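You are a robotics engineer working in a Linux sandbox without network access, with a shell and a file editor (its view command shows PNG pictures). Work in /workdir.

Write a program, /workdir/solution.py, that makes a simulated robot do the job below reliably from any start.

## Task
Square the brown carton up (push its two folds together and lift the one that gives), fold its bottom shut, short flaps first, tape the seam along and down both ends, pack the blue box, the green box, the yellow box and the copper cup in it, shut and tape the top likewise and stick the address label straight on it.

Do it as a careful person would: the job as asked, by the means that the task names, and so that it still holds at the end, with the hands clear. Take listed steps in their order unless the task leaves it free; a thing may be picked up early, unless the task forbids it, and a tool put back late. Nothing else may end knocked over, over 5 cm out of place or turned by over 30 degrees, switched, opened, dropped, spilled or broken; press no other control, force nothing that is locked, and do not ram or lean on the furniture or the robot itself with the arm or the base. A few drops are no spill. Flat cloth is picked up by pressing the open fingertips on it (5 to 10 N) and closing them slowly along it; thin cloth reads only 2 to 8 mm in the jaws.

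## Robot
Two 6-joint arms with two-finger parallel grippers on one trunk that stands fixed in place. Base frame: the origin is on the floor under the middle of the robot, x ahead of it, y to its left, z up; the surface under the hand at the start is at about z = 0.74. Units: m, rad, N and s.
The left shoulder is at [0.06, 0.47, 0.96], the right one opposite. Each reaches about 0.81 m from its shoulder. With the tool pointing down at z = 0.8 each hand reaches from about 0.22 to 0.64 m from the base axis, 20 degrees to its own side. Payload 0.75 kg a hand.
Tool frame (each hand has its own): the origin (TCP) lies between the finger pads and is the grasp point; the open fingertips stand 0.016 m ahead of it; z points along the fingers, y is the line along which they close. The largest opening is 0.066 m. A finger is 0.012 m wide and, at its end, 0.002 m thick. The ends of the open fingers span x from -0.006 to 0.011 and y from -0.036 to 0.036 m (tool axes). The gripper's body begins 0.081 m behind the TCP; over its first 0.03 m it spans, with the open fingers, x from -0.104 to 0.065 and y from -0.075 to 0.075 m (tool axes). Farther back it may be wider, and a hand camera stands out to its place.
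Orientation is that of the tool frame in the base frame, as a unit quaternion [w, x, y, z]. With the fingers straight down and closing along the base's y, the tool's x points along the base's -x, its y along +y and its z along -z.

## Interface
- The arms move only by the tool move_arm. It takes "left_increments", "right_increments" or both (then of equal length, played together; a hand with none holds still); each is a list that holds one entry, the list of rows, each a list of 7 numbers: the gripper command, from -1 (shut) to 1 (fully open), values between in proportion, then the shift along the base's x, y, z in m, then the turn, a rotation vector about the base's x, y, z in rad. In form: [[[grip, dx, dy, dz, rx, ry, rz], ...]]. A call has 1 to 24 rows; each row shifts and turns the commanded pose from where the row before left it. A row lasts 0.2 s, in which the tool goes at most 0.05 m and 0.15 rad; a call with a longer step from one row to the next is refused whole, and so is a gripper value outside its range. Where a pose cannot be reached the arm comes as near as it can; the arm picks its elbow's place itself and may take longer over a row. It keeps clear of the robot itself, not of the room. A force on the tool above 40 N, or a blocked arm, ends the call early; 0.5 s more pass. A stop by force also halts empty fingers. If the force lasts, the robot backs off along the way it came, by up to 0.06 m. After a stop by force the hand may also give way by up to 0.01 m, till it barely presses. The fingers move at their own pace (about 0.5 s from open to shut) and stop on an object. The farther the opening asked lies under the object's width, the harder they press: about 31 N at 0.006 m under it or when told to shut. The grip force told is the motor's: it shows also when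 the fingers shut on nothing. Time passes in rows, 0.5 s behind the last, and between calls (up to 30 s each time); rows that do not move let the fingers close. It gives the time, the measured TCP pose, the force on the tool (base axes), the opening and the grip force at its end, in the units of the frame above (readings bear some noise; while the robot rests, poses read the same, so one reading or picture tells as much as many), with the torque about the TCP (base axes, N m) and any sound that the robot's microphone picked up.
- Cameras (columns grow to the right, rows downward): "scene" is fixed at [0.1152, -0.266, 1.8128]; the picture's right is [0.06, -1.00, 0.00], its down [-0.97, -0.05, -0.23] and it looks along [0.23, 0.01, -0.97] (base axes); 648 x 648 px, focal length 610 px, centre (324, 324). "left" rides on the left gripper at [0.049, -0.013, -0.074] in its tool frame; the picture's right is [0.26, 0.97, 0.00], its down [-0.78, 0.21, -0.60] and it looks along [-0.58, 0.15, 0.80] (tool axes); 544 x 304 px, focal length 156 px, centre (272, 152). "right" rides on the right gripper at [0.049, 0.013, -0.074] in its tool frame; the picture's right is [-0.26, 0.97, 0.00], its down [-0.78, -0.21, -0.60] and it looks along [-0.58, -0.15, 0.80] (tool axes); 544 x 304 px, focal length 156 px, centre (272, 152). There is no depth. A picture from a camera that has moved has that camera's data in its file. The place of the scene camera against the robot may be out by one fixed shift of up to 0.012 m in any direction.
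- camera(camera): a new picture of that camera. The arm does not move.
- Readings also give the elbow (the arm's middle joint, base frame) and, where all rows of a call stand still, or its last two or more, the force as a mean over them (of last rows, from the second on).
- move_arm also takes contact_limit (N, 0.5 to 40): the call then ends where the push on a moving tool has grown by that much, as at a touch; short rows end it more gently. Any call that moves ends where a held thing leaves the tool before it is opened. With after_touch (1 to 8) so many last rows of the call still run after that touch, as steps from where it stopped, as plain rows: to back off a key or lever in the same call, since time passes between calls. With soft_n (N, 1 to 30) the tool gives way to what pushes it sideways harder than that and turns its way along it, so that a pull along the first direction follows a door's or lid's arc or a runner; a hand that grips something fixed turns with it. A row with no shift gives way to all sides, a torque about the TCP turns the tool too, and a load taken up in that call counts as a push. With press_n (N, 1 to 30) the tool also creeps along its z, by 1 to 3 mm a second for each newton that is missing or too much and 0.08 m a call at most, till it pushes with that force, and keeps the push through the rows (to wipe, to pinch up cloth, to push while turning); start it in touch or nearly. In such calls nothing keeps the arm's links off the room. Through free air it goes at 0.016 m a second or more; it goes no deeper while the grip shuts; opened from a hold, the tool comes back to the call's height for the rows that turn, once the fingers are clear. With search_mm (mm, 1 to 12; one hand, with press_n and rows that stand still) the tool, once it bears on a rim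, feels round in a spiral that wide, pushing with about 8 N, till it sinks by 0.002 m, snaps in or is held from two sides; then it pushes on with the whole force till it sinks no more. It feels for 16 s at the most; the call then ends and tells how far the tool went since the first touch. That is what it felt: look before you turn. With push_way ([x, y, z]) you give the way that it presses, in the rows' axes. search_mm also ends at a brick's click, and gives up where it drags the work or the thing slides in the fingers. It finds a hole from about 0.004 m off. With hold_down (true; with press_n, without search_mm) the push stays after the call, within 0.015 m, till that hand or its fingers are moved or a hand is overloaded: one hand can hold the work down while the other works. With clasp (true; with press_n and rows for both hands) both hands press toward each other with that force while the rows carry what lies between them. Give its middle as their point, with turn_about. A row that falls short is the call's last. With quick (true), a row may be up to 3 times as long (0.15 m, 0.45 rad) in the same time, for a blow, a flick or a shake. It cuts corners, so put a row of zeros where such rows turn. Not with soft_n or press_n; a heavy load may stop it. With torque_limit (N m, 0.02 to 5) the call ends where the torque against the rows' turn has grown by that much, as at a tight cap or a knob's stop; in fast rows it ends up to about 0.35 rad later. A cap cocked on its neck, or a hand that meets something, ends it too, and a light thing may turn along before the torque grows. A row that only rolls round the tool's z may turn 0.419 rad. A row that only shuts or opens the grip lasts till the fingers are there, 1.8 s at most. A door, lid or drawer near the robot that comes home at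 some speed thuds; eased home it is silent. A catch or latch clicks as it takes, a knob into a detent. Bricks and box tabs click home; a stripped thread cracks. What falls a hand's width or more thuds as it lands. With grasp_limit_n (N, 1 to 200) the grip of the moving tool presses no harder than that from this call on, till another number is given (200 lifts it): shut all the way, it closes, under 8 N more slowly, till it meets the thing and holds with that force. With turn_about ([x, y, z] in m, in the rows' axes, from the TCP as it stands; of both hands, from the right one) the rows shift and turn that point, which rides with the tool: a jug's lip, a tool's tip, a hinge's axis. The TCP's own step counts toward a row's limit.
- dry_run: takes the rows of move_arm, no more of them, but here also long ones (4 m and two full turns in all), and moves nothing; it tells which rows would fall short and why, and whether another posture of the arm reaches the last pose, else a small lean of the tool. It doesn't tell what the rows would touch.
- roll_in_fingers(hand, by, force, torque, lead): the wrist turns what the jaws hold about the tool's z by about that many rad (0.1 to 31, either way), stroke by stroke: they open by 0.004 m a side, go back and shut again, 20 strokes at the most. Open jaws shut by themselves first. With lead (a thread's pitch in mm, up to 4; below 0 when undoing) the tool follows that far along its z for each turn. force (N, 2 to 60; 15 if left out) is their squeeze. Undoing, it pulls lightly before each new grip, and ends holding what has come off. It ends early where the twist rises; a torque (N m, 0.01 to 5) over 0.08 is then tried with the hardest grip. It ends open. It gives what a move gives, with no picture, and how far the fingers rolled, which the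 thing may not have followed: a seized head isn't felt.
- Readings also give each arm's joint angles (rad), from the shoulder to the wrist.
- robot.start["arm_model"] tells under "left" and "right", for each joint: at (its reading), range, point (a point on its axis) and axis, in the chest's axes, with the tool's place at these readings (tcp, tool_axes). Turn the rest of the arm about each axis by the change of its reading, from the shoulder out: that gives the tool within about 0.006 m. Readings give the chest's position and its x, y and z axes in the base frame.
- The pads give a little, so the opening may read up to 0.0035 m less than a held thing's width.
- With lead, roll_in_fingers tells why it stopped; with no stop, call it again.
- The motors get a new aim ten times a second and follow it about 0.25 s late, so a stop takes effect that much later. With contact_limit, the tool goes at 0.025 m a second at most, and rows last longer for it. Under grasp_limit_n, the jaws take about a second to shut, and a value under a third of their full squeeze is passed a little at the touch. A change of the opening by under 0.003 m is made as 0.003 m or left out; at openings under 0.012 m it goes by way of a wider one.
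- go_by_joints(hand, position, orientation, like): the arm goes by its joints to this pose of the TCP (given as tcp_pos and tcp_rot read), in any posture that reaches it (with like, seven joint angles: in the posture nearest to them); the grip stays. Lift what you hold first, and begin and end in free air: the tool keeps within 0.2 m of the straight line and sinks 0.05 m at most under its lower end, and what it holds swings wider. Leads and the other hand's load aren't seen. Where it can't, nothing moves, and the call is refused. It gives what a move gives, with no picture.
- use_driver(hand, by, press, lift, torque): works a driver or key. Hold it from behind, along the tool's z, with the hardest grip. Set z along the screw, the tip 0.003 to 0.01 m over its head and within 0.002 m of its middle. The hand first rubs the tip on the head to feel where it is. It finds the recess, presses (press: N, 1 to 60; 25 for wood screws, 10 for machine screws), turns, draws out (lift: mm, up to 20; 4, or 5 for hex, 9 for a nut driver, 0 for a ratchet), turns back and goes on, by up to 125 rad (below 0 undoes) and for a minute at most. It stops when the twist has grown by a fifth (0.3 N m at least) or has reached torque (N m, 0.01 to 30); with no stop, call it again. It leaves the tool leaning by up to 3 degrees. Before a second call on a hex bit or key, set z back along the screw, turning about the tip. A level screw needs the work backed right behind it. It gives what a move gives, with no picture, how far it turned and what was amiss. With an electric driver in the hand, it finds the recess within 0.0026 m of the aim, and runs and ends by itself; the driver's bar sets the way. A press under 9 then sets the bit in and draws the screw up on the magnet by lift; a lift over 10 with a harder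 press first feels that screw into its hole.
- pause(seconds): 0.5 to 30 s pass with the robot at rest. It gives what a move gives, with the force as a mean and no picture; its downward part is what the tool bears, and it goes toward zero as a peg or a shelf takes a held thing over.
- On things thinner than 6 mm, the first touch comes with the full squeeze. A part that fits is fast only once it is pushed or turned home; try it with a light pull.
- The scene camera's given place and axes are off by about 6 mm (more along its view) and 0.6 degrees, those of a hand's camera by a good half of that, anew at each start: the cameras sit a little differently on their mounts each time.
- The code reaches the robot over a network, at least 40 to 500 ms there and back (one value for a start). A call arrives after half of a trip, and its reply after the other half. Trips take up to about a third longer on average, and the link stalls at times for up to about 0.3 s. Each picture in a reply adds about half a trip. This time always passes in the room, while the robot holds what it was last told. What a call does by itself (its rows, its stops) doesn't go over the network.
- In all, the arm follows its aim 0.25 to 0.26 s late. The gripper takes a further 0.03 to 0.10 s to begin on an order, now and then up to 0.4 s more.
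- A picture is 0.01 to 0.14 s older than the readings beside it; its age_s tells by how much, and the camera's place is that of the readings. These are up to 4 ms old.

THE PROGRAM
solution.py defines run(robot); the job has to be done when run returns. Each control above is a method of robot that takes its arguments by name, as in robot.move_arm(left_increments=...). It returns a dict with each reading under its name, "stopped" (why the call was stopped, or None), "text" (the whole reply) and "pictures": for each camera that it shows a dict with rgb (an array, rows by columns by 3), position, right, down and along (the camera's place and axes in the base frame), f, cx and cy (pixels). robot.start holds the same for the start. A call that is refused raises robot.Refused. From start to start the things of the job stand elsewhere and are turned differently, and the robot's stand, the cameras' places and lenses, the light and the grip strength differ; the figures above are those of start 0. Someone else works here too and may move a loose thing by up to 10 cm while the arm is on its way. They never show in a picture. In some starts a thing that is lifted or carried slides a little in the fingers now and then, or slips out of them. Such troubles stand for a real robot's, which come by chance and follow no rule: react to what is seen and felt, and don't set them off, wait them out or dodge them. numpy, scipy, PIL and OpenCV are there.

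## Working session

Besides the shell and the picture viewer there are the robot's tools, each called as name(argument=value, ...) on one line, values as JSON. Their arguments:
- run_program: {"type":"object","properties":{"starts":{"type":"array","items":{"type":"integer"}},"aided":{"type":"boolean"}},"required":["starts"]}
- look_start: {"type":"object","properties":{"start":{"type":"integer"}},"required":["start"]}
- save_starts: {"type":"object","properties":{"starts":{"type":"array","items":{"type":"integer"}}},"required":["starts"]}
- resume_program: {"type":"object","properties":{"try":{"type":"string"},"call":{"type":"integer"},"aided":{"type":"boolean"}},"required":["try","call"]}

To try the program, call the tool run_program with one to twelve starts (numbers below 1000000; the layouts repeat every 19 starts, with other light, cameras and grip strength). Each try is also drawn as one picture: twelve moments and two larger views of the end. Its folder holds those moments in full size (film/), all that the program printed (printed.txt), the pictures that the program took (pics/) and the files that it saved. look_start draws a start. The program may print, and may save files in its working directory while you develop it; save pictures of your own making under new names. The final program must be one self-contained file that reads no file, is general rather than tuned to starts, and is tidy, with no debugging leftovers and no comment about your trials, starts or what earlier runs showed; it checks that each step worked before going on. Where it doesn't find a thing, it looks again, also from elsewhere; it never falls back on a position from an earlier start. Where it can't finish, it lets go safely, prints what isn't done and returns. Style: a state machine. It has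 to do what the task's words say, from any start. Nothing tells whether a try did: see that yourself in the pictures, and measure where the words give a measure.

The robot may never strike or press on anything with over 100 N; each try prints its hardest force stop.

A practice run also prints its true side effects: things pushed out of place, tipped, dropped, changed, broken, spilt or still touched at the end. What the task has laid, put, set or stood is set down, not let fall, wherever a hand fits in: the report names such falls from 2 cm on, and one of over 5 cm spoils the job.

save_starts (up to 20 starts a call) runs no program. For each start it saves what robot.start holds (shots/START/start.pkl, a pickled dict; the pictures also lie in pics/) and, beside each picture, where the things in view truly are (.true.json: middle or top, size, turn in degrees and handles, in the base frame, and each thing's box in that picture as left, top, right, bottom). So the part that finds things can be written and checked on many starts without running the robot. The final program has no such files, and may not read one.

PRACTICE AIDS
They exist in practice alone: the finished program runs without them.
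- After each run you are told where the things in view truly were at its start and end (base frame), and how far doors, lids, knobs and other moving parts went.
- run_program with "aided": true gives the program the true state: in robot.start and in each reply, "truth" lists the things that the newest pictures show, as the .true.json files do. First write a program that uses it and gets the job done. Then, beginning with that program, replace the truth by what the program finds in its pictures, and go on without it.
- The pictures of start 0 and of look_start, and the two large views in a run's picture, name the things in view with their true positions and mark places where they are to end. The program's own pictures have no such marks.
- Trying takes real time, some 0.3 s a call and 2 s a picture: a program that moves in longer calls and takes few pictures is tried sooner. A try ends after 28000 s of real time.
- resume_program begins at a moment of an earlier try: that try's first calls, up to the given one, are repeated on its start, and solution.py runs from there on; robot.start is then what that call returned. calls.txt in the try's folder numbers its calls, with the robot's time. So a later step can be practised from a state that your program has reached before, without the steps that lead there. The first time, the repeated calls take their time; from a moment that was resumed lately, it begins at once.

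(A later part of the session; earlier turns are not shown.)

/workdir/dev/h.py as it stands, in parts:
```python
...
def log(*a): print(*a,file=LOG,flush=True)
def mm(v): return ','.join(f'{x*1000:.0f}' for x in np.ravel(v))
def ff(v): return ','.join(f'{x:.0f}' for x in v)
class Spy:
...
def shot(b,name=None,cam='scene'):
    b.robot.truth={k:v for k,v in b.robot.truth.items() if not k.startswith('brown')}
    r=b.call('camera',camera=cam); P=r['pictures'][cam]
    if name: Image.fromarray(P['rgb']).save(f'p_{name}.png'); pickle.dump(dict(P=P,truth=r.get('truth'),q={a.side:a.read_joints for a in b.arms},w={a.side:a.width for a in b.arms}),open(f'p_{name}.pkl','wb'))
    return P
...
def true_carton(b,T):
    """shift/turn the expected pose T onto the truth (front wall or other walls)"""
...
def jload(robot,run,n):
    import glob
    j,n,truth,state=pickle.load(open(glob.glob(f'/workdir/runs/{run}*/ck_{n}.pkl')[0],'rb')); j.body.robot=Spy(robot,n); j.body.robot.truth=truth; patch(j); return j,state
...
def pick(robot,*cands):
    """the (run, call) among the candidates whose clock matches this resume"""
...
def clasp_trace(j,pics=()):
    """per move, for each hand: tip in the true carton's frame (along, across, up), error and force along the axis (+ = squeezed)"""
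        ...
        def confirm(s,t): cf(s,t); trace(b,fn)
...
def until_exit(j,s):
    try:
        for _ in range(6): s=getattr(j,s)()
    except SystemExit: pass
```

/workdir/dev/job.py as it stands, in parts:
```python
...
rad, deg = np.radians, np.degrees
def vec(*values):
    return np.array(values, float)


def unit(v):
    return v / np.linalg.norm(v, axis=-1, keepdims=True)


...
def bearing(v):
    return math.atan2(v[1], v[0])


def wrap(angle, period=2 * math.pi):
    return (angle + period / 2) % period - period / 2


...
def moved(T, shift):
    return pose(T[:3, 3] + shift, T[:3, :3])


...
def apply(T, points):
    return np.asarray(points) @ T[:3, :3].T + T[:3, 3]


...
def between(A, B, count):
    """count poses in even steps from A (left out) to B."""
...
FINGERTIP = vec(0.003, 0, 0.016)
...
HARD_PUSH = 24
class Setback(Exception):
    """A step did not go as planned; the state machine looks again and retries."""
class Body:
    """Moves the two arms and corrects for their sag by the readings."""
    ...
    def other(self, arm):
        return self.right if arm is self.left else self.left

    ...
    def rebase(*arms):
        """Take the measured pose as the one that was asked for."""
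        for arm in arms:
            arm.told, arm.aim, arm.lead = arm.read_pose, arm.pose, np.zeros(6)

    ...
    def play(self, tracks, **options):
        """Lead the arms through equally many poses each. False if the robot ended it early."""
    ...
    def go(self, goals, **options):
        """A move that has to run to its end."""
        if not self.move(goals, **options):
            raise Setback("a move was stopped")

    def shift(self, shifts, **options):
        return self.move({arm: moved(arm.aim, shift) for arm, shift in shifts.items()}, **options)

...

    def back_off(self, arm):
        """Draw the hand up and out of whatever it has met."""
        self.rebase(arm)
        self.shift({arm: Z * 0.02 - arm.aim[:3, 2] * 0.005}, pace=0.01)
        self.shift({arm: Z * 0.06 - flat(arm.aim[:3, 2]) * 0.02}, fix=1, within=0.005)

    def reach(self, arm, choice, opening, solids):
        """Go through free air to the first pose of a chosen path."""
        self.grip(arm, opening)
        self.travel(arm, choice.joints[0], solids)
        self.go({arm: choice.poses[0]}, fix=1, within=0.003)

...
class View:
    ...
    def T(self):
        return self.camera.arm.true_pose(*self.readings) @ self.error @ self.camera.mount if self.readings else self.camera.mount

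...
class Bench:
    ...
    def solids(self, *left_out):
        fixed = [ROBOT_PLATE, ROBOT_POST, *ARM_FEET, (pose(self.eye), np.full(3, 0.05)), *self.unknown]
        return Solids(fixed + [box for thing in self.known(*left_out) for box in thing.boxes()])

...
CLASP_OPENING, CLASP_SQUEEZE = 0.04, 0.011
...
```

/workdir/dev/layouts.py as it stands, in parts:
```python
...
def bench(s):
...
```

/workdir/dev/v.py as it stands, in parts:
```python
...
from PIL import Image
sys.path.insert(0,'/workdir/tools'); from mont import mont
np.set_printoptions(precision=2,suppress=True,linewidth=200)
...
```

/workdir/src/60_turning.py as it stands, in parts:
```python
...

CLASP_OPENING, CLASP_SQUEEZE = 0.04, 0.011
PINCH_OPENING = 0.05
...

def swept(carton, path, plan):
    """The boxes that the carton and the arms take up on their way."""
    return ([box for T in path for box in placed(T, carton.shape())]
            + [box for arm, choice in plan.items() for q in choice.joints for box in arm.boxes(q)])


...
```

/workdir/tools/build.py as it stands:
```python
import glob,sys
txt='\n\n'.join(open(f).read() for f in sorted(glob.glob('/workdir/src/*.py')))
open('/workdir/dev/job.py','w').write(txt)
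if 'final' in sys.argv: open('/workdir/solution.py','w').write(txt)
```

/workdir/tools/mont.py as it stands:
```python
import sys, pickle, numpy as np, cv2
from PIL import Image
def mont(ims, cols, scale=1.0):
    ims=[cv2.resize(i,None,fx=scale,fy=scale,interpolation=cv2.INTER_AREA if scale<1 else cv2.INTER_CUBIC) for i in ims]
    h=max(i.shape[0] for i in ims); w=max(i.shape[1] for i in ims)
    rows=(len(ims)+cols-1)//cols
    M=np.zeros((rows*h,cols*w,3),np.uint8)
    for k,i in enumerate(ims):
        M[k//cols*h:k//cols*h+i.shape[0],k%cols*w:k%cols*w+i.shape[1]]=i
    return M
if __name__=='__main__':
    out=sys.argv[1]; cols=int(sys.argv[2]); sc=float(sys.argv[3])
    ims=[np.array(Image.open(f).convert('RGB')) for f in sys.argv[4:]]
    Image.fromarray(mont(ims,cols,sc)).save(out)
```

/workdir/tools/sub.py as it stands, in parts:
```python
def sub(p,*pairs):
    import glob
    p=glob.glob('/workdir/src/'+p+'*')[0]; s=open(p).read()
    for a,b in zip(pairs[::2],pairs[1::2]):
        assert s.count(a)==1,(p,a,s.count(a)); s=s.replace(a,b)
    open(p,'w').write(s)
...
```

```bash
cd /workdir && cat runs/135_start63/log.txt | head -24; grep -n "^def \|^class " dev/h.py | tr '\n' ';' ; grep -n "CARD\b.*=\|INNER_" src/40_things.py | head -4
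```

```text
goal 390,-170 -65 n 14 l z86,-17,-48 r z-84,48,-25
0 591 l e-1/1 ld-5/8 F9/8 r1 r e-0/5 ld1/12 F8/7 r1 gap 258 d 48 y-41/-39 t90
1 593 l e-1/1 ld-5/8 F8/7 r0 r e-1/1 ld1/17 F7/8 r0 gap 240 d 47 y-41/-39 t90
2 595 l e9/10 ld-7/17 F5/5 r1 r e13/5 ld2/14 F6/4 r2 gap 235 d 44 y-41/-37 t91
3 597 l e9/7 ld-8/33 F4/10 r1 r e12/2 ld2/14 F12/5 r1 gap 234 d 46 y-41/-39 t92
4 599 l e6/1 ld-6/39 F3/9 r0 r e14/1 ld1/17 F13/5 r1 gap 234 d 82 y-42/-40 t90
5 601 l e4/4 ld-5/35 F5/3 r1 r e15/1 ld1/16 F22/7 r1 gap 233 d 92 y-46/-43 t90
6 603 l e3/4 ld-4/36 F7/4 r0 r e15/1 ld0/16 F19/3 r1 gap 231 d 92 y-56/-48 t90
7 605 l e2/8 ld-2/28 F13/3 r1 r e17/2 ld-1/13 F22/4 r1 gap 232 d 91 y-62/-55 t90
8 607 l e6/6 ld-1/18 F28/7 r0 r e13/2 ld-1/13 F22/5 r1 gap 233 d 95 y-70/-63 t90
9 609 l e5/11 ld2/12 F13/9 r1 r e16/5 ld-0/5 F14/10 r0 gap 235 d 98 y-69/-62 t90
10 611 l e8/5 ld8/7 F3/7 r1 r e14/14 ld4/8 F13/22 r2 gap 235 d 99 y-68/-63 t92
11 613 l e12/7 ld8/7 F7/3 r1 r e9/5 ld5/6 F3/7 r2 gap 234 d 99 y-64/-64 t90
12 614 l e11/1 ld8/7 F15/10 r0 r e10/0 ld4/6 F0/11 r0 gap 235 d 110 y-64/-64 t90
13 615 l e11/2 ld8/7 F13/10 r1 r e10/1 ld5/6 F2/10 r0 gap 235 d 111 y-64/-64 t90
14 616 l e11/15 ld8/7 F-7/6 r2 r e3/1 ld5/6 F-4/11 r1 gap 265 d 113 y-64/-65 t90
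15 618 l e3/4 ld-4/26 F4/5 r0 r e3/1 ld5/6 F-5/10 r1 gap 302 d 112 y-64/-65 t90
6:def log(*a): print(*a,file=LOG,flush=True);7:def mm(v): return ','.join(f'{x*1000:.0f}' for x in np.ravel(v));8:def ff(v): return ','.join(f'{x:.0f}' for x in v);9:class Spy:;22:def shot(b,name=None,cam='scene'):;27:def cent(b,tag=''):;29:def things(b,tag=''):;31:def st(b,a,tag=''): log(b.robot.n,tag,a.side[0],'p',mm(a.pose[:3,3]),'e',mm(a.pose[:3,3]-a.aim[:3,3]),'lead',mm(a.lead[:3]),'F',ff(a.force),'w',mm([a.width]));32:def ck(b,name,**extra):;34:def load(robot,f):;36:def tbox(b,*names):;39:def true_carton(b,T):;49:def trace(b,fn):;56:def terr(w):;64:def save(w,name,**extra):;66:def restore(robot,f):;68:def overlay(w,view,name,things=None,scale=2):;73:def jsave(j,name,state):;75:def jload(robot,run,n):;78:def status(j):;85:def drive(j,state,until,limit=14,setbacks=3,pics=False):;108:def walls(b,tag=''):;113:def watch_log():;121:def patch(j):;126:def tab_log():;136:def acts_log():;144:def full(robot,run=None,n=None,until=('done',),setbacks=6,limit=120):;149:def flap_trace(j,pics=(),cam='scene'):;159:def arm_trace(j,arms=None):;166:def gun_state(j,tag=''):;170:def square_trace(j,pics=()):;181:def roller_state(j,look=True):;185:def heard(b):;188:def pick(robot,*cands):;197:def patch(j):;202:def strip_log():;213:def full(robot,run=None,n=None,until=('done',),setbacks=6,limit=120):;218:def clasp_trace(j,pics=()):;240:def until_exit(j,s):;140:CARD, FLAP = 0.0034, 0.075
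141:INNER_LENGTH, INNER_WIDTH = 0.22, 0.15
142:HALF_LENGTH, HALF_WIDTH, HALF_HEIGHT = INNER_LENGTH / 2 + CARD, INNER_WIDTH / 2 + CARD, 0.05
174:        middle = (heading(self.angle) - Y) * INNER_WIDTH / 2
```

```bash
cd /workdir && cat > solution.py <<'EOF'
import sys; sys.path.insert(0,'/workdir/dev')
from h import *
def clasp_and_lead(bench, plan, goal):
    body = bench.body
    def axis(i):
        return unit(plan[body.left].poses[i, :3, 3] - plan[body.right].poses[i, :3, 3])
    def hands(i, gap):
        return {arm: moved(choice.poses[i], -arm.sign * gap * axis(i)) for arm, choice in plan.items()}
    for arm, choice in plan.items():
        body.reach(arm, choice, CLASP_OPENING, bench.solids())
    bench.confirm(bench.carton)
    body.go(hands(1, 0.012), fix=1)
    body.go(hands(1, 0.003), pace=0.005, fix=1, within=0.0015)
    for k in range(2):
        body.play({a:np.tile(a.aim,(6,1,1)) for a in body.arms},press_n=8,clasp=True)
        log(body.robot.last['text'][-300:] if hasattr(body.robot,'last') else '')
        body.go(hands(1,0.003))
    for i in range(2, len(plan[body.left].poses) - 1):
        body.go(hands(i, 0.003), pace=0.006, fix=1, within=0.002, loose=axis(i), press_n=8, clasp=True)
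    bench.carton.T = goal
    body.go(hands(-2, 0.025), pace=0.005)
J.clasp_and_lead=clasp_and_lead
def run(robot):
    j,s=jload(robot,*pick(robot,('134_start63',572),('134_start65',649)))
    clasp_trace(j); until_exit(j,s)
EOF
sed -n 9,26p dev/h.py; sed -n 49,55p dev/h.py
```

```text
class Spy:
    def __init__(s,robot,n=0): s.r=robot; s.n=n; s.truth={}; s.start=robot.start; s.Refused=robot.Refused; s.take(robot.start)
    def take(s,r):
        for t in r.get('truth') or []: s.truth[t['name']]=t
    def __getattr__(s,name):
        def f(**k):
            try: r=getattr(s.r,name)(**k)
            except s.Refused as e: log('  refused',s.n,name,str(e)[:90]); raise
            s.n+=1; s.take(r); s.last=r
            if r.get('stopped') or 'out of reach' in r['text']: log('  !',s.n,name,(r.get('stopped') or '')[:90],[l[:170] for l in r['text'].split('\n') if 'out of reach' in l])
            if 'heard' in r['text']: log('   ',s.n,[l for l in r['text'].split('\n') if 'heard' in l])
            return r
        return f
def shot(b,name=None,cam='scene'):
    b.robot.truth={k:v for k,v in b.robot.truth.items() if not k.startswith('brown')}
    r=b.call('camera',camera=cam); P=r['pictures'][cam]
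    if name: Image.fromarray(P['rgb']).save(f'p_{name}.png'); pickle.dump(dict(P=P,truth=r.get('truth'),q={a.side:a.read_joints for a in b.arms},w={a.side:a.width for a in b.arms}),open(f'p_{name}.pkl','wb'))
    return P
def trace(b,fn):
    """call fn after every Body.move"""
    m=Body.move
    def move(s,*a,**k):
        r=m(s,*a,**k); fn(); return r
    Body.move=move; return lambda:setattr(Body,'move',m)
FURNITURE=[ROBOT_PLATE]
```

resume_program(try="134_start63", call=572, aided=true)

```text
start 63: the program ran to its end; ended at 1017 s after 48 calls; force stops 0; side effects: none; picture: runs/136_start63/film.png
truly, at the start (base frame, m): brown carton middle [0.404, -0.076, 0.742], turned -85.0 degrees; blue box middle [0.508, 0.161, 0.756], turned -2.0 degrees; brown carton inside top [0.359, -0.08, 0.818], turned -85.0 degrees; green box middle [0.279, 0.096, 0.754], turned -139.0 degrees; yellow box middle [0.394, 0.172, 0.752], turned 152.0 degrees; copper cup middle [0.222, 0.193, 0.761], turned -90.0 degrees; address label middle [0.4, 0.306, 0.815], turned -93.0 degrees; brown carton left bottom flap middle [0.316, -0.048, 0.748], turned to 0.0 degrees (shut 90.0, open 0.0); brown carton front bottom flap middle [0.315, -0.084, 0.742], turned to 0.0 degrees (shut 90.0, open 0.0); brown carton left wall middle [0.401, -0.041, 0.748], turned to 2.0 degrees (shut 90.0, open 0.0); brown carton back bottom flap middle [0.328, -0.233, 0.751], turned to 0.0 degrees (shut 90.0, open 0.0); brown carton back wall middle [0.416, -0.225, 0.751], turned to 178.0 degrees (shut 90.0, open 0.0); brown carton left top flap middle [0.486, -0.034, 0.748], turned to 0.0 degrees (shut 90.0, open 0.0); brown carton front top flap middle [0.492, -0.069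, 0.742], turned to 0.0 degrees (shut 90.0, open 0.0); label feeder middle [0.426, 0.305, 0.777], turned -93.0 degrees; brown carton back top flap middle [0.505, -0.218, 0.751], turned to 0.0 degrees (shut 90.0, open 0.0)
truly, at the end (base frame, m): brown carton middle [0.316, -0.211, 0.866], turned -64.0 degrees; blue box middle [0.508, 0.161, 0.756], turned -2.0 degrees; brown carton inside top [0.385, -0.177, 0.911], turned -64.0 degrees; green box middle [0.556, 0.274, 0.754], turned 180.0 degrees; yellow box middle [0.291, 0.277, 0.752], turned 0.0 degrees; copper cup middle [0.222, 0.193, 0.761], turned -90.0 degrees; address label middle [0.4, 0.306, 0.815], turned -93.0 degrees; brown carton right wall middle [0.436, -0.28, 0.866], turned to 87.4 degrees (shut 90.0, open 0.0); brown carton left wall middle [0.336, -0.079, 0.866], turned to 87.4 degrees (shut 90.0, open 0.0); brown carton left top flap middle [0.336, -0.08, 0.781], turned to 0.6 degrees (shut 90.0, open 0.0); brown carton right top flap middle [0.436, -0.281, 0.781], turned to -1.0 degrees (shut 90.0, open 0.0); brown carton right bottom flap middle [0.42, -0.245, 0.913], turned to 89.8 degrees (shut 90.0, open 0.0); brown carton left bottom flap middle [0.352, -0.114, 0.913], turned to 89.8 degrees (shut 90.0, open 0.0); brown carton back bottom flap middle [0.422, -0.165, 0.917], turned to 90.1 degrees (shut 90.0, open 0.0); brown carton back wall middle [0.456, -0.148, 0.866], turned to 92.6 degrees (shut 90.0, open 0.0); brown carton front bottom flap middle [0.35, -0.194, 0.917], turned to 90.1 degrees (shut 90.0, open 0.0)
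truly, parts that move: brown carton left bottom flap turns from 90 (shut) to 0 (open) degrees: 0 at the start, 0 to 90 on the way, 89.8 at the end; brown carton front bottom flap turns from 90 (shut) to 0 (open) degrees: 0 at the start, 0 to 90.2 on the way, 90.1 at the end; brown carton left wall turns from 90 (shut) to 0 (open) degrees: 2 at the start, 2 to 87.5 on the way, 87.4 at the end; brown carton back bottom flap turns from 90 (shut) to 0 (open) degrees: 0 at the start, 0 to 90.3 on the way, 90.1 at the end; brown carton back wall turns from 90 (shut) to 0 (open) degrees: 178 at the start, 92.6 to 178 on the way, 92.6 at the end; brown carton left top flap turns from 90 (shut) to 0 (open) degrees: 0 at the start, 0 to 0.6 on the way, 0.6 at the end; brown carton front top flap turns from 90 (shut) to 0 (open) degrees: 0 at the start, 0 to 0.4 on the way, 0.4 at the end; brown carton back top flap turns from 90 (shut) to 0 (open) degrees: 0 at the start, 0 to 0 on the way, 0 at the end
```

```bash
cd /workdir && cat runs/136_start63/log.txt | cut -c1-330
```

```text
goal 390,-170 -65 n 14 l z86,-17,-48 r z-84,48,-25
0 591 l e-2/1 ld-5/8 F9/8 r0 r e-1/6 ld1/11 F5/7 r1 gap 257 d 48 y-41/-39 t90
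1 593 l e-0/1 ld-5/8 F8/8 r0 r e-0/1 ld2/17 F7/7 r0 gap 242 d 47 y-41/-39 t90
, 1.688, 1.164, 1.627, -0.457]
right_elbow: [0.3029, -0.4801, 1.1449]
left joints allow a turn about the tool's z of: [2.269, -2.269]
right joints allow a turn about the tool's z of: [3.491, -2.443]
chest position: [0.0, 0.0001, 0.9601]
chest axes: [[1.0, 0.0, 0.0], [0.0, 1.0, 0.0], [0.0, 0.0, 1.0]]
2 595 l e-5/8 ld-5/8 F18/9 r1 r e-2/2 ld2/17 F16/7 r1 gap 235 d 45 y-41/-38 t90
, 1.691, 1.166, 1.625, -0.457]
right_elbow: [0.3029, -0.4798, 1.1461]
left joints allow a turn about the tool's z of: [2.269, -2.269]
right joints allow a turn about the tool's z of: [3.491, -2.443]
chest position: [0.0, 0.0001, 0.9601]
chest axes: [[1.0, 0.0, 0.0], [0.0, 1.0, 0.0], [0.0, 0.0, 1.0]]
3 597 l e-5/8 ld-5/8 F17/9 r1 r e-2/2 ld2/17 F16/7 r2 gap 235 d 44 y-41/-37 t90
4 599 l e-3/14 ld-7/20 F1/9 r1 r e-3/3 ld3/17 F8/5 r1 gap 236 d 45 y-41/-38 t91
5 601 l e-8/1 ld-7/41 F3/11 r0 r e1/7 ld2/18 F9/5 r1 gap 235 d 65 y-42/-39 t90
6 602 l e-11/2 ld-5/42 F7/8 r0 r e3/1 ld1/18 F26/6 r1 gap 233 d 77 y-46/-43 t90
7 604 l e-13/8 ld-2/38 F14/3 r1 r e3/0 ld-0/18 F24/4 r1 gap 232 d 76 y-54/-49 t90
8 606 l e-10/9 ld-1/30 F20/4 r1 r e1/1 ld-1/18 F21/4 r1 gap 232 d 77 y-62/-55 t90
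9 608 l e-6/6 ld-2/15 F21/7 r1 r e-3/1 ld-2/15 F14/6 r1 gap 233 d 78 y-70/-63 t90
10 610 l e-8/7 ld-3/2 F21/10 r1 r e0/5 ld-2/12 F8/11 r1 gap 234 d 81 y-69/-62 t90
11 612 l e-8/4 ld-3/4 F26/16 r1 r e1/17 ld-2/11 F13/35 r3 gap 234 d 81 y-68/-63 t91
12 614 l e-6/6 ld-3/2 F16/7 r1 r e-1/13 ld-2/11 F7/4 r3 gap 234 d 73 y-64/-64 t90
13 616 l e-9/3 ld-2/0 F11/7 r1 r e2/1 ld-2/11 F7/10 r0 gap 234 d 80 y-64/-65 t90
14 618 l e-8/4 ld-2/6 F19/12 r1 r e1/1 ld-2/11 F7/7 r0 gap 235 d 81 y-63/-65 t90
15 619 l e-9/23 ld-2/6 F-8/5 r2 r e-14/1 ld-2/12 F-4/11 r1 gap 261 d 84 y-64/-65 t90
```

View /workdir/runs/136_start63/film.png

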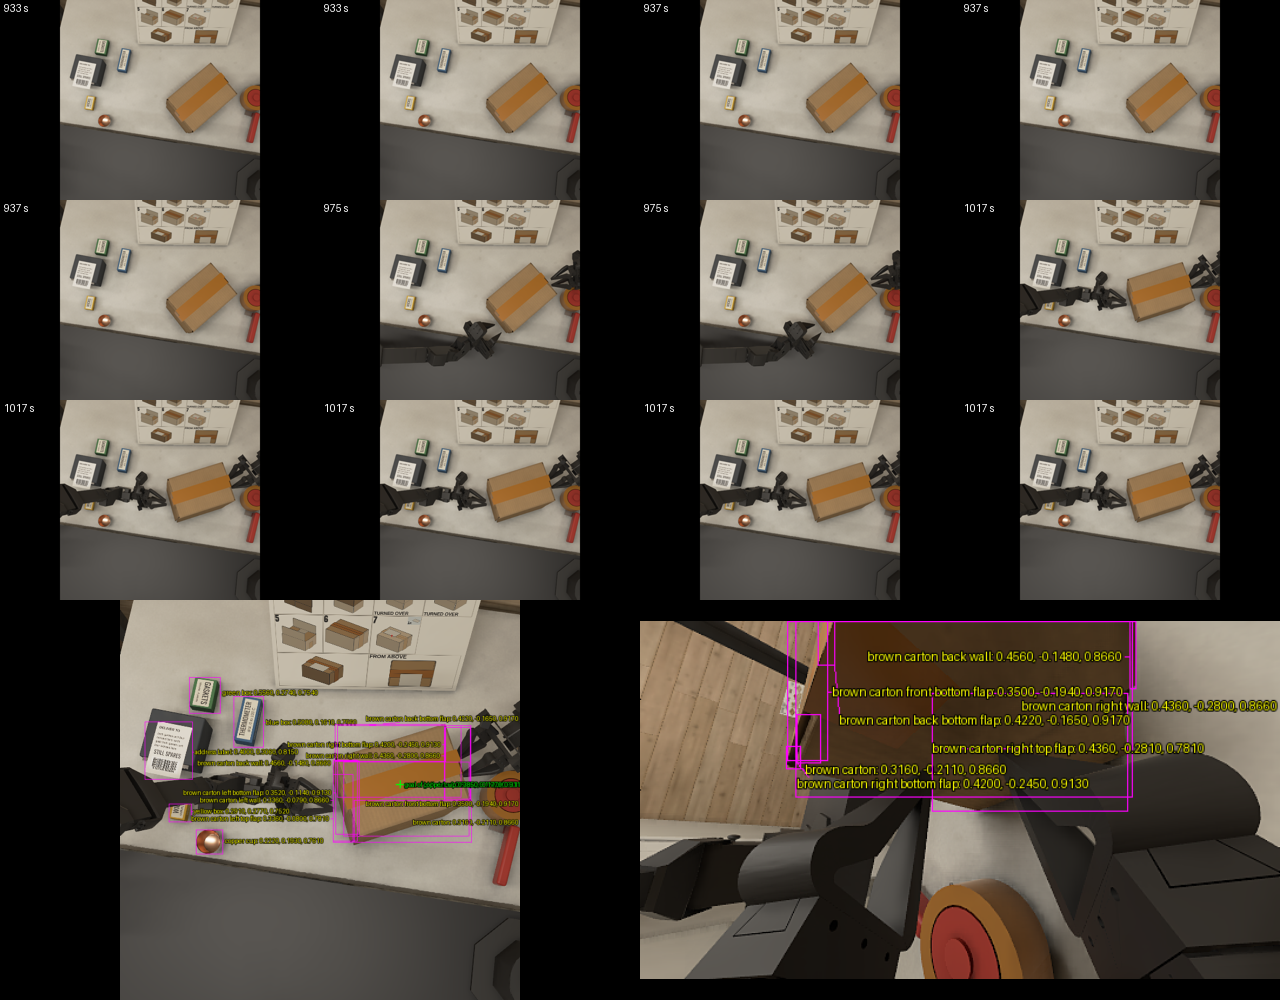

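```bash
cd /workdir && sed -n 36,48p dev/h.py && cat > solution.py <<'EOF'
import sys; sys.path.insert(0,'/workdir/dev')
from h import *
def rel(b,tag):
    shot(b); T=b.robot.truth; o=[]
    W=[vec(*T[k]['centre']) for k in ('brown carton left wall','brown carton right wall') if k in T]
    for a in b.arms:
        fs=[apply(a.pose,FINGERTIP+Y*s*a.width/2) for s in (1,-1)]
        o.append(a.side[0]+' '+mm(a.tip)+' F'+ff(a.force)+' ld'+mm(a.lead[:3]))
    log(tag,*o,'walls',*[mm(w) for w in W],'front',mm(T['brown carton']['centre']),T['brown carton']['tilt'])
def clasp_and_lead(bench, plan, goal):
    body = bench.body
    def axis(i):
        return unit(plan[body.left].poses[i, :3, 3] - plan[body.right].poses[i, :3, 3])
    def hands(i, gap):
        return {arm: moved(choice.poses[i], -arm.sign * gap * axis(i)) for arm, choice in plan.items()}
    for arm, choice in plan.items():
        body.reach(arm, choice, CLASP_OPENING, bench.solids())
        log(arm.side,'tips z',[mm(apply(choice.poses[1],FINGERTIP+Y*s*.02)) for s in (1,-1)],'path',*[mm(apply(T,FINGERTIP)) for T in choice.poses[1:6]])
    body.go(hands(1, 0.012), fix=1)
    body.go(hands(1, 0.003), pace=0.005, fix=1, within=0.0015); rel(body,'near')
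    body.play({a:np.tile(a.aim,(8,1,1)) for a in body.arms},press_n=8,clasp=True); rel(body,'squeezed')
    for h in (0.01,0.02,0.03,0.04):
        body.go({a:moved(T,Z*h) for a,T in hands(1,0.003).items()}, pace=0.004, fix=2, within=0.002, loose=axis(1), press_n=8, clasp=True); rel(body,h)
    shot(body,'l','left'); shot(body,'r','right'); shot(body,'s')
    raise SystemExit
J.clasp_and_lead=clasp_and_lead
def run(robot):
    j,s=jload(robot,*pick(robot,('134_start63',572),('134_start65',649)))
    until_exit(j,s)
EOF
```

```text
def tbox(b,*names):
    return [(planar(*t['centre'][:2],rad(t['yaw']),t['centre'][2]),np.array(t['size'])/2) for n,t in b.robot.truth.items() if n in names]
ITEMS=('blue box','green box','yellow box','copper cup')
def true_carton(b,T):
    """shift/turn the expected pose T onto the truth (front wall or other walls)"""
    Tt=b.robot.truth; W={k:vec(*Tt['brown carton '+k+' wall']['centre']) for k in('left','right','back') if 'brown carton '+k+' wall' in Tt}
    if 'brown carton' in Tt: W['front']=vec(*Tt['brown carton']['centre']); yaw=rad(Tt['brown carton']['yaw'])
    else: yaw=bearing(W['right']-W['left'])
    T=planar(0,0,wrap(yaw-bearing(T[:3,0]),math.pi),0)@T; out=[]
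    for k,c in W.items():
        offs=[s*T[:3,0]*.112 for s in(1,-1)] if k in('left','right') else [s*T[:3,1]*.0765 for s in(1,-1)]
        out.append([c-o for o in offs])
    best=min(itertools.product(*out),key=lambda cs:np.std(cs,0).sum()); T[:3,3]=np.mean(best,0); return T
```

resume_program(try="134_start63", call=572, aided=true)

```text
start 63: the program ran to its end; ended at 1002 s after 41 calls; force stops 0; side effects: spares carton right is still touched; spares carton left is still touched; picture: runs/137_start63/film.png
truly, at the start (base frame, m): brown carton middle [0.404, -0.076, 0.742], turned -85.0 degrees; blue box middle [0.508, 0.161, 0.756], turned -2.0 degrees; brown carton inside top [0.359, -0.08, 0.818], turned -85.0 degrees; green box middle [0.279, 0.096, 0.754], turned -139.0 degrees; yellow box middle [0.394, 0.172, 0.752], turned 152.0 degrees; copper cup middle [0.222, 0.193, 0.761], turned -90.0 degrees; address label middle [0.4, 0.306, 0.815], turned -93.0 degrees; brown carton left bottom flap middle [0.316, -0.048, 0.748], turned to 0.0 degrees (shut 90.0, open 0.0); brown carton front bottom flap middle [0.315, -0.084, 0.742], turned to 0.0 degrees (shut 90.0, open 0.0); brown carton left wall middle [0.401, -0.041, 0.748], turned to 2.0 degrees (shut 90.0, open 0.0); brown carton back bottom flap middle [0.328, -0.233, 0.751], turned to 0.0 degrees (shut 90.0, open 0.0); brown carton back wall middle [0.416, -0.225, 0.751], turned to 178.0 degrees (shut 90.0, open 0.0); brown carton left top flap middle [0.486, -0.034, 0.748], turned to 0.0 degrees (shut 90.0, open 0.0); brown carton front top flap middle [0.492, -0.069, 0.742], turned to 0.0 degrees (shut 90.0, open 0.0); label feeder middle [0.426, 0.305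, 0.777], turned -93.0 degrees; brown carton back top flap middle [0.505, -0.218, 0.751], turned to 0.0 degrees (shut 90.0, open 0.0)
truly, at the end (base frame, m): brown carton middle [0.312, -0.242, 0.911], turned -41.0 degrees; blue box middle [0.508, 0.161, 0.756], turned -2.0 degrees; brown carton inside top [0.366, -0.18, 0.946], turned -41.0 degrees; green box middle [0.556, 0.274, 0.754], turned 180.0 degrees; yellow box middle [0.291, 0.277, 0.752], turned 0.0 degrees; copper cup middle [0.222, 0.193, 0.761], turned -90.0 degrees; address label middle [0.4, 0.306, 0.815], turned -93.0 degrees; brown carton left wall middle [0.28, -0.113, 0.902], turned to 87.4 degrees (shut 90.0, open 0.0); brown carton right wall middle [0.449, -0.26, 0.902], turned to 87.4 degrees (shut 90.0, open 0.0); brown carton left bottom flap middle [0.312, -0.135, 0.948], turned to 89.9 degrees (shut 90.0, open 0.0); brown carton right bottom flap middle [0.425, -0.229, 0.948], turned to 89.9 degrees (shut 90.0, open 0.0); brown carton right top flap middle [0.442, -0.268, 0.817], turned to -0.0 degrees (shut 90.0, open 0.0); brown carton left top flap middle [0.273, -0.121, 0.817], turned to 0.0 degrees (shut 90.0, open 0.0); brown carton front bottom flap middle [0.341, -0.209, 0.957], turned to 90.2 degrees (shut 90.0, open 0.0); brown carton back bottom flap middle [0.396, -0.155, 0.947], turned to 90.2 degrees (shut 90.0, open 0.0); brown carton front top flap middle [0.305, -0.25, 0.823], turned to 0.4 degrees (shut 90.0, open 0.0)
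truly, parts that move: brown carton left bottom flap turns from 90 (shut) to 0 (open) degrees: 0 at the start, 0 to 90 on the way, 89.9 at the end; brown carton front bottom flap turns from 90 (shut) to 0 (open) degrees: 0 at the start, 0 to 90.2 on the way, 90.2 at the end; brown carton left wall turns from 90 (shut) to 0 (open) degrees: 2 at the start, 2 to 87.5 on the way, 87.4 at the end; brown carton back bottom flap turns from 90 (shut) to 0 (open) degrees: 0 at the start, 0 to 90.3 on the way, 90.2 at the end; brown carton back wall turns from 90 (shut) to 0 (open) degrees: 178 at the start, 92.6 to 178 on the way, 92.6 at the end; brown carton left top flap turns from 90 (shut) to 0 (open) degrees: 0 at the start, 0 to 0 on the way, 0 at the end; brown carton front top flap turns from 90 (shut) to 0 (open) degrees: 0 at the start, 0 to 0.4 on the way, 0.4 at the end; brown carton back top flap turns from 90 (shut) to 0 (open) degrees: 0 at the start, 0 to 0 on the way, 0 at the end
```

```bash
cd /workdir && cat runs/137_start63/log.txt | cut -c1-330; cd runs/137_start63; python3 ../../tools/mont.py ../../view/a.png 2 1.0 p_l.png p_r.png
```

```text
left tips z ['262,-121,854', '235,-149,864'] path 249,-135,859 249,-135,865 257,-121,881 260,-107,893 261,-96,903
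right tips z ['439,-276,880', '425,-290,846'] path 432,-283,863 432,-283,869 438,-272,884 434,-267,895 421,-269,903
near l 246,-134,858 F-1,8,2 ld2,-5,8 r 433,-284,863 F9,-0,-6 ld3,1,16 walls 276,-112,866 444,-260,866 front 307,-242,866 90
squeezed l 246,-140,854 F-9,18,2 ld2,-5,8 r 432,-284,864 F15,-8,-5 ld3,1,16 walls 278,-114,866 446,-261,868 front 309,-243,867 90
0.01 l 250,-138,872 F-4,-7,-6 ld9,3,38 r 435,-283,880 F-2,-6,2 ld4,3,12 walls 282,-112,875 450,-259,877 front 314,-241,885 97
0.02 l 250,-138,878 F-11,9,-7 ld10,4,44 r 434,-283,883 F21,-11,-7 ld4,3,15 walls 281,-112,880 449,-259,880 front 313,-241,890 98
0.03 l 250,-139,893 F-9,2,-4 ld11,5,38 r 434,-284,894 F18,-10,-6 ld4,3,18 walls 282,-112,892 450,-261,892 front 313,-241,902 97
0.04 l 252,-136,899 F-12,10,-6 ld10,4,43 r 433,-284,904 F19,-11,-6 ld4,3,18 walls 280,-113,901 449,-260,901 front 312,-242,911 97
```

View /workdir/view/a.png

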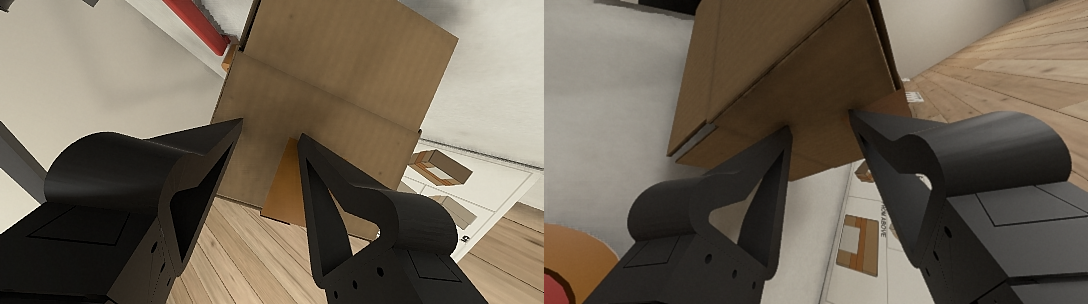

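```bash
cd /workdir && grep -n "def let_go" -A22 src/*.py | cut -d- -f3- | cut -c1-170; grep -n "def densify" -A8 src/10_geometry.py; grep -n "def steps" -A5 src/10_geometry.py; grep -n "def between" -A8 src/10_geometry.py; cat tools/sub.py
```

```text
src/55_items.py:120:def let_go(bench, arm, keep=False):
    """Get the hand clear. An item that it holds is set down at a free place; with keep, the fingers stay shut."""
    body = bench.body
    body.rebase(arm)
    if arm.held and abs(arm.width - 2 * arm.held[0].half[1]) > 0.008:
        arm.held = None
    if not keep and not arm.held:
        arm.load = NO_LOAD
        body.grip(arm, min(arm.width + 0.012, FULL_OPENING))
    if not arm.parked:
        body.back_off(arm)
    if arm.held:
        item, grip = arm.held
        choice = next(filter(None, (arm.choose(descents(T @ grip[None]), 0, bench.solids(item), open_for(item), (arm.flipped,))
                                    for T in free_places(bench, item, item.T[:3, 3]))), None)
        if choice is None:
            raise Setback(f"there is no place for the {item.name}")
        deliver(bench, arm, choice)


def transfer(bench, item, goals):
    """Carry the item to one of the goals, or else nearer to where both arms can get at it; False if it cannot be moved."""
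    def from_handover(T):
98:def densify(path, pace=0.025, spin=0.15):
99-    return np.concatenate([[path[0]]] + [between(A, B, steps(A, B, pace, spin)) for A, B in zip(path, path[1:])])
100-
101-
102-class Solids:
103-    """Boxes, each a (pose, half sizes), that distances are measured to."""
104-
105-    def __init__(self, boxes):
106-        self.boxes = list(boxes)
91:def steps(A, B, pace, spin):
92-    """How many steps of at most pace (m) and spin (rad) lead from A to B."""
93-    shift = np.linalg.norm(B[:3, 3] - A[:3, 3])
94-    angle = math.acos(np.clip((np.sum(A[:3, :3] * B[:3, :3]) - 1) / 2, -1, 1))
95-    return max(1, math.ceil(max(shift / pace, angle / spin) - 1e-6))
96-
82:def between(A, B, count):
83-    """count poses in even steps from A (left out) to B."""
84-    part = np.arange(1, count + 1)[:, None] / count
85-    out = np.tile(np.eye(4), (count, 1, 1))
86-    out[:, :3, :3] = turn(part * turn_of(B[:3, :3] @ A[:3, :3].T)) @ A[:3, :3]
87-    out[:, :3, 3] = A[:3, 3] + part * (B[:3, 3] - A[:3, 3])
88-    return out
89-
90-
def sub(p,*pairs):
    import glob
    p=glob.glob('/workdir/src/'+p+'*')[0]; s=open(p).read()
    for a,b in zip(pairs[::2],pairs[1::2]):
        assert s.count(a)==1,(p,a,s.count(a)); s=s.replace(a,b)
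    open(p,'w').write(s)
def add(p,text):
    import glob
    p=glob.glob('/workdir/src/'+p+'*')[0]; s=open(p).read(); open(p,'w').write(s.rstrip('\n')+'\n'+text.rstrip('\n')+'\n')
```

```bash
cd /workdir && python3 - <<'EOF'
import sys; sys.path.insert(0,'/workdir/tools')
from sub import *
sub('30','''    def back_off(self, arm):''','''    def clasp(self, goals, force, within):
        """Lead what both hands hold between them. The robot keeps up the squeeze; each call makes good what the last has missed."""
        axis = unit((goals[self.left] - goals[self.right])[:3, 3])
        for attempt in range(7):
            self.rebase(*self.arms)
            nearer = sum(arm.sign * (arm.aim - goal)[:3, 3] @ axis for arm, goal in goals.items()) / 2
            aims = {arm: moved(goal, arm.sign * nearer * axis) for arm, goal in goals.items()}
            miss = max(np.linalg.norm((aims[arm] - arm.aim)[:3, 3]) for arm in goals)
            if attempt and (miss < within or max(np.linalg.norm(np.cross(arm.force, axis)) for arm in goals) > HARD_PUSH):
                break
            self.go(aims, pace=0.003, spin=0.025, press_n=force, clasp=True)
        if miss > 0.012:
            raise Setback("the hands are held back")

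    def back_off(self, arm):''')
s=open('/workdir/src/60_turning.py').read()
a=s.index("    body.go(hands(1, 0.003), pace=0.005, fix=1, within=0.0015)\n"); b=s.index("def swept")
s=s[:a]+'''    body.go(hands(1, 0.003), pace=0.005, fix=1, within=0.0015)
    try:
        body.play({arm: np.tile(arm.aim, (8, 1, 1)) for arm in plan}, press_n=CLASP_FORCE, clasp=True)
        body.clasp(hands(2, 0), CLASP_FORCE, 0.0025)
        for i, half in itertools.product(range(3, len(plan[body.left].poses) - 1), (0, 1)):
            body.clasp({arm: between(*choice.poses[i - 1:i + 1], 2)[half] for arm, choice in plan.items()}, CLASP_FORCE, 0.005)
        bench.carton.T = goal
    finally:
        body.rebase(*plan)
        body.shift({arm: unit(arm.tip - body.other(arm).tip) * 0.03 for arm in plan}, pace=0.005)
    body.go(hands(-1, 0.005), pace=0.01, fix=2, within=0.004)


'''+s[b:]
s=s.replace("CLASP_OPENING, CLASP_SQUEEZE = 0.04, 0.011","CLASP_OPENING, CLASP_FORCE = 0.04, 8")
open('/workdir/src/60_turning.py','w').write(s)
EOF
python3 tools/build.py
cat >> dev/h.py <<'EOF'
def clasp_log(j,stop=True):
    b=j.body; cl=Body.clasp; lead=J.clasp_and_lead
    def clasp(s,goals,*a):
        n=s.robot.n
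        try: cl(s,goals,*a)
        finally:
            k=s.robot.n-n; ax=unit(s.left.tip-s.right.tip); shot(s); c=s.robot.truth['brown carton']; mid=(s.left.tip+s.right.tip)/2
            log(n,k,*[f"{x.side[0]} e{1e3*np.linalg.norm(np.cross((x.pose-goals[x])[:3,3],ax)):.0f} F{x.force@ax*-x.sign:.0f}/{np.linalg.norm(np.cross(x.force,ax)):.0f}" for x in s.arms],'gap %.0f'%(1e3*np.linalg.norm(s.left.tip-s.right.tip)),'d %.0f'%(1e3*np.linalg.norm(mid-vec(*c['centre']))),'y%.0f/%.0f t%s'%(c['yaw'],wrap(deg(bearing(ax))+90,180)-90,c['tilt']))
    Body.clasp=clasp
    def traced(bench,plan,goal):
        log('goal',mm(goal[:2,3]),'%.0f'%deg(bearing(goal[:3,0])))
        try: lead(bench,plan,goal)
        except Setback as e: log('SETBACK',e)
        shot(b,'after'); log('end',mm(true_carton(b,goal.copy())[:3,3])); raise SystemExit
    if stop: J.clasp_and_lead=traced
EOF
cat > solution.py <<'EOF'
import sys; sys.path.insert(0,'/workdir/dev')
from h import *
def run(robot):
    j,s=jload(robot,*pick(robot,('134_start63',572),('134_start65',649)))
    clasp_log(j); until_exit(j,s)
EOF
```

```text
(no output)
```

resume_program(try="134_start63", call=572, aided=true)

```text
start 63: the program ran to its end; ended at 1044 s after 70 calls; force stops 1, the hardest at 40 N; side effects: none; picture: runs/138_start63/film.png
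truly, at the start (base frame, m): brown carton middle [0.404, -0.076, 0.742], turned -85.0 degrees; blue box middle [0.508, 0.161, 0.756], turned -2.0 degrees; brown carton inside top [0.359, -0.08, 0.818], turned -85.0 degrees; green box middle [0.279, 0.096, 0.754], turned -139.0 degrees; yellow box middle [0.394, 0.172, 0.752], turned 152.0 degrees; copper cup middle [0.222, 0.193, 0.761], turned -90.0 degrees; address label middle [0.4, 0.306, 0.815], turned -93.0 degrees; brown carton left bottom flap middle [0.316, -0.048, 0.748], turned to 0.0 degrees (shut 90.0, open 0.0); brown carton front bottom flap middle [0.315, -0.084, 0.742], turned to 0.0 degrees (shut 90.0, open 0.0); brown carton left wall middle [0.401, -0.041, 0.748], turned to 2.0 degrees (shut 90.0, open 0.0); brown carton back bottom flap middle [0.328, -0.233, 0.751], turned to 0.0 degrees (shut 90.0, open 0.0); brown carton back wall middle [0.416, -0.225, 0.751], turned to 178.0 degrees (shut 90.0, open 0.0); brown carton left top flap middle [0.486, -0.034, 0.748], turned to 0.0 degrees (shut 90.0, open 0.0); brown carton front top flap middle [0.492, -0.069, 0.742], turned to 0.0 degrees (shut 90.0, open 0.0); label feeder middle [0.426, 0.305, 0.777], turned -93.0 degrees; brown carton back top flap middle [0.505, -0.218, 0.751], turned to 0.0 degrees (shut 90.0, open 0.0)
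truly, at the end (base frame, m): brown carton middle [0.292, -0.214, 0.866], turned -63.0 degrees; blue box middle [0.508, 0.161, 0.756], turned -2.0 degrees; brown carton inside top [0.361, -0.18, 0.911], turned -63.0 degrees; green box middle [0.556, 0.274, 0.754], turned 180.0 degrees; yellow box middle [0.291, 0.277, 0.752], turned 0.0 degrees; copper cup middle [0.222, 0.193, 0.761], turned -90.0 degrees; address label middle [0.4, 0.306, 0.815], turned -93.0 degrees; brown carton left wall middle [0.312, -0.083, 0.866], turned to 87.4 degrees (shut 90.0, open 0.0); brown carton right wall middle [0.413, -0.282, 0.866], turned to 87.4 degrees (shut 90.0, open 0.0); brown carton right bottom flap middle [0.397, -0.248, 0.913], turned to 89.7 degrees (shut 90.0, open 0.0); brown carton left bottom flap middle [0.327, -0.117, 0.913], turned to 89.7 degrees (shut 90.0, open 0.0); brown carton left top flap middle [0.311, -0.083, 0.781], turned to -0.1 degrees (shut 90.0, open 0.0); brown carton right top flap middle [0.412, -0.283, 0.781], turned to -0.1 degrees (shut 90.0, open 0.0); brown carton front bottom flap middle [0.326, -0.197, 0.917], turned to 90.0 degrees (shut 90.0, open 0.0); brown carton back bottom flap middle [0.398, -0.168, 0.917], turned to 89.9 degrees (shut 90.0, open 0.0); red tape gun middle [0.379, -0.437, 0.769], turned -9.0 degrees
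truly, parts that move: brown carton left bottom flap turns from 90 (shut) to 0 (open) degrees: 0 at the start, 0 to 90 on the way, 89.7 at the end; brown carton front bottom flap turns from 90 (shut) to 0 (open) degrees: 0 at the start, 0 to 90.2 on the way, 90 at the end; brown carton left wall turns from 90 (shut) to 0 (open) degrees: 2 at the start, 2 to 87.5 on the way, 87.4 at the end; brown carton back bottom flap turns from 90 (shut) to 0 (open) degrees: 0 at the start, 0 to 90.3 on the way, 89.9 at the end; brown carton back wall turns from 90 (shut) to 0 (open) degrees: 178 at the start, 92.6 to 178 on the way, 92.6 at the end; brown carton left top flap turns from 90 (shut) to 0 (open) degrees: 0 at the start, -0.1 to 0 on the way, -0.1 at the end; brown carton front top flap turns from 90 (shut) to 0 (open) degrees: 0 at the start, 0 to 1.2 on the way, 1.2 at the end; brown carton back top flap turns from 90 (shut) to 0 (open) degrees: 0 at the start, 0 to 0 on the way, 0 at the end
```

```bash
cd /workdir && cat runs/138_start63/log.txt | cut -c1-200
```

```text
goal 390,-170 -65
594 6 l e1 F7/12 r e2 F13/8 gap 234 d 47 y-41/-39 t92
601 2 l e1 F7/12 r e5 F19/5 gap 234 d 47 y-42/-40 t95
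604 1 l e2 F9/9 r e2 F18/6 gap 234 d 61 y-42/-40 t90
606 1 l e3 F7/10 r e2 F25/6 gap 234 d 69 y-43/-41 t90
608 1 l e1 F4/9 r e0 F23/6 gap 234 d 74 y-44/-43 t90
610 1 l e3 F7/8 r e1 F26/7 gap 233 d 73 y-49/-46 t90
612 2 l e4 F10/4 r e1 F25/6 gap 232 d 74 y-56/-48 t90
615 1 l e3 F8/4 r e2 F24/6 gap 233 d 72 y-57/-50 t90
617 6 l e5 F23/12 r e3 F9/7 gap 233 d 79 y-62/-54 t90
624 1 l e0 F18/9 r e4 F11/5 gap 233 d 69 y-62/-58 t90
626 1 l e2 F18/8 r e1 F13/8 gap 233 d 71 y-67/-63 t90
628 5 l e5 F-3/2 r e5 F18/26 gap 233 d 74 y-67/-63 t90
634 1 l e2 F21/6 r e6 F11/31 gap 232 d 74 y-68/-64 t90
636 1 l e1 F22/7 r e7 F7/36 gap 233 d 76 y-66/-63 t91
  ! 639 move_arm stopped in row 4 (right hand): the force on the tool passed its limit at 40 N (the reading []
638 1 l e13 F-2/1 r e7 F3/7 gap 235 d 73 y-63/-62 t90
SETBACK a move was stopped
end 339,-193,892
```

```bash
cd /workdir && cat > solution.py <<'EOF'
import sys; sys.path.insert(0,'/workdir/dev')
from h import *
def rel(b,tag):
    shot(b); T=b.robot.truth; ax=unit(b.left.tip-b.right.tip)
    W=[vec(*T[k]['centre']) for k in ('brown carton left wall','brown carton right wall') if k in T]
    log(tag,*[a.side[0]+' '+mm(a.tip)+' F%.0f'%(a.force@ax*-a.sign) for a in b.arms],'walls',*[mm(w) for w in W],'front',mm(T['brown carton']['centre']),T['brown carton']['tilt'])
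def clasp_and_lead(bench, plan, goal):
    body = bench.body
    def axis(i):
        return unit(plan[body.left].poses[i, :3, 3] - plan[body.right].poses[i, :3, 3])
    def hands(i, gap):
        return {arm: moved(choice.poses[i], -arm.sign * gap * axis(i)) for arm, choice in plan.items()}
    for arm, choice in plan.items():
        body.reach(arm, choice, CLASP_OPENING, bench.solids())
    body.go(hands(1, 0.012), fix=1)
    body.go(hands(1, 0.003), pace=0.005, fix=1, within=0.0015); rel(body,'near')
    body.play({a:np.tile(a.aim,(8,1,1)) for a in body.arms},press_n=8,clasp=True); rel(body,'squeezed')
    body.clasp(hands(2,0),8,0.0025); rel(body,'hop')
    for k in range(6):
        g={arm: between(*choice.poses[2:4], 6)[k] for arm, choice in plan.items()}
        body.clasp(g,8,0.004); rel(body,k)
        if k in (1,5): shot(body,f'l{k}','left'); shot(body,f'r{k}','right')
    for h in (0.008,0.016):
        body.clasp({a:moved(T,Z*h) for a,T in g.items()},8,0.003); rel(body,h)
    raise SystemExit
J.clasp_and_lead=clasp_and_lead
def run(robot):
    j,s=jload(robot,*pick(robot,('134_start63',572),('134_start65',649)))
    until_exit(j,s)
EOF
```

```text
(no output)
```

resume_program(try="134_start63", call=572, aided=true)

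```text
start 63: the program ran to its end; ended at 1022 s after 59 calls; force stops 0; side effects: spares carton right is still touched; spares carton left is still touched; picture: runs/139_start63/film.png
truly, at the start (base frame, m): brown carton middle [0.404, -0.076, 0.742], turned -85.0 degrees; blue box middle [0.508, 0.161, 0.756], turned -2.0 degrees; brown carton inside top [0.359, -0.08, 0.818], turned -85.0 degrees; green box middle [0.279, 0.096, 0.754], turned -139.0 degrees; yellow box middle [0.394, 0.172, 0.752], turned 152.0 degrees; copper cup middle [0.222, 0.193, 0.761], turned -90.0 degrees; address label middle [0.4, 0.306, 0.815], turned -93.0 degrees; brown carton left bottom flap middle [0.316, -0.048, 0.748], turned to 0.0 degrees (shut 90.0, open 0.0); brown carton front bottom flap middle [0.315, -0.084, 0.742], turned to 0.0 degrees (shut 90.0, open 0.0); brown carton left wall middle [0.401, -0.041, 0.748], turned to 2.0 degrees (shut 90.0, open 0.0); brown carton back bottom flap middle [0.328, -0.233, 0.751], turned to 0.0 degrees (shut 90.0, open 0.0); brown carton back wall middle [0.416, -0.225, 0.751], turned to 178.0 degrees (shut 90.0, open 0.0); brown carton left top flap middle [0.486, -0.034, 0.748], turned to 0.0 degrees (shut 90.0, open 0.0); brown carton front top flap middle [0.492, -0.069, 0.742], turned to 0.0 degrees (shut 90.0, open 0.0); label feeder middle [0.426, 0.305, 0.777], turned -93.0 degrees; brown carton back top flap middle [0.505, -0.218, 0.751], turned to 0.0 degrees (shut 90.0, open 0.0)
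truly, at the end (base frame, m): brown carton middle [0.306, -0.235, 0.87], turned -44.0 degrees; blue box middle [0.508, 0.161, 0.756], turned -2.0 degrees; brown carton inside top [0.36, -0.181, 0.915], turned -44.0 degrees; green box middle [0.556, 0.274, 0.754], turned 180.0 degrees; yellow box middle [0.291, 0.277, 0.752], turned 0.0 degrees; copper cup middle [0.222, 0.193, 0.761], turned -90.0 degrees; address label middle [0.4, 0.306, 0.815], turned -93.0 degrees; brown carton left wall middle [0.28, -0.105, 0.874], turned to 87.4 degrees (shut 90.0, open 0.0); brown carton right wall middle [0.442, -0.259, 0.866], turned to 87.4 degrees (shut 90.0, open 0.0); brown carton right bottom flap middle [0.417, -0.233, 0.914], turned to 89.9 degrees (shut 90.0, open 0.0); brown carton left bottom flap middle [0.308, -0.133, 0.92], turned to 89.9 degrees (shut 90.0, open 0.0); brown carton left top flap middle [0.278, -0.102, 0.789], turned to 0.0 degrees (shut 90.0, open 0.0); brown carton front bottom flap middle [0.333, -0.209, 0.921], turned to 90.1 degrees (shut 90.0, open 0.0); brown carton right top flap middle [0.44, -0.257, 0.781], turned to -0.0 degrees (shut 90.0, open 0.0); brown carton back bottom flap middle [0.391, -0.157, 0.921], turned to 90.0 degrees (shut 90.0, open 0.0); brown carton back wall middle [0.416, -0.128, 0.87], turned to 92.6 degrees (shut 90.0, open 0.0)
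truly, parts that move: brown carton left bottom flap turns from 90 (shut) to 0 (open) degrees: 0 at the start, 0 to 90 on the way, 89.9 at the end; brown carton front bottom flap turns from 90 (shut) to 0 (open) degrees: 0 at the start, 0 to 90.2 on the way, 90.1 at the end; brown carton left wall turns from 90 (shut) to 0 (open) degrees: 2 at the start, 2 to 87.5 on the way, 87.4 at the end; brown carton back bottom flap turns from 90 (shut) to 0 (open) degrees: 0 at the start, 0 to 90.3 on the way, 90 at the end; brown carton back wall turns from 90 (shut) to 0 (open) degrees: 178 at the start, 92.6 to 178 on the way, 92.6 at the end; brown carton left top flap turns from 90 (shut) to 0 (open) degrees: 0 at the start, 0 to 0 on the way, 0 at the end; brown carton front top flap turns from 90 (shut) to 0 (open) degrees: 0 at the start, 0 to 0.4 on the way, 0.4 at the end; brown carton back top flap turns from 90 (shut) to 0 (open) degrees: 0 at the start, 0 to 0 on the way, 0 at the end
```

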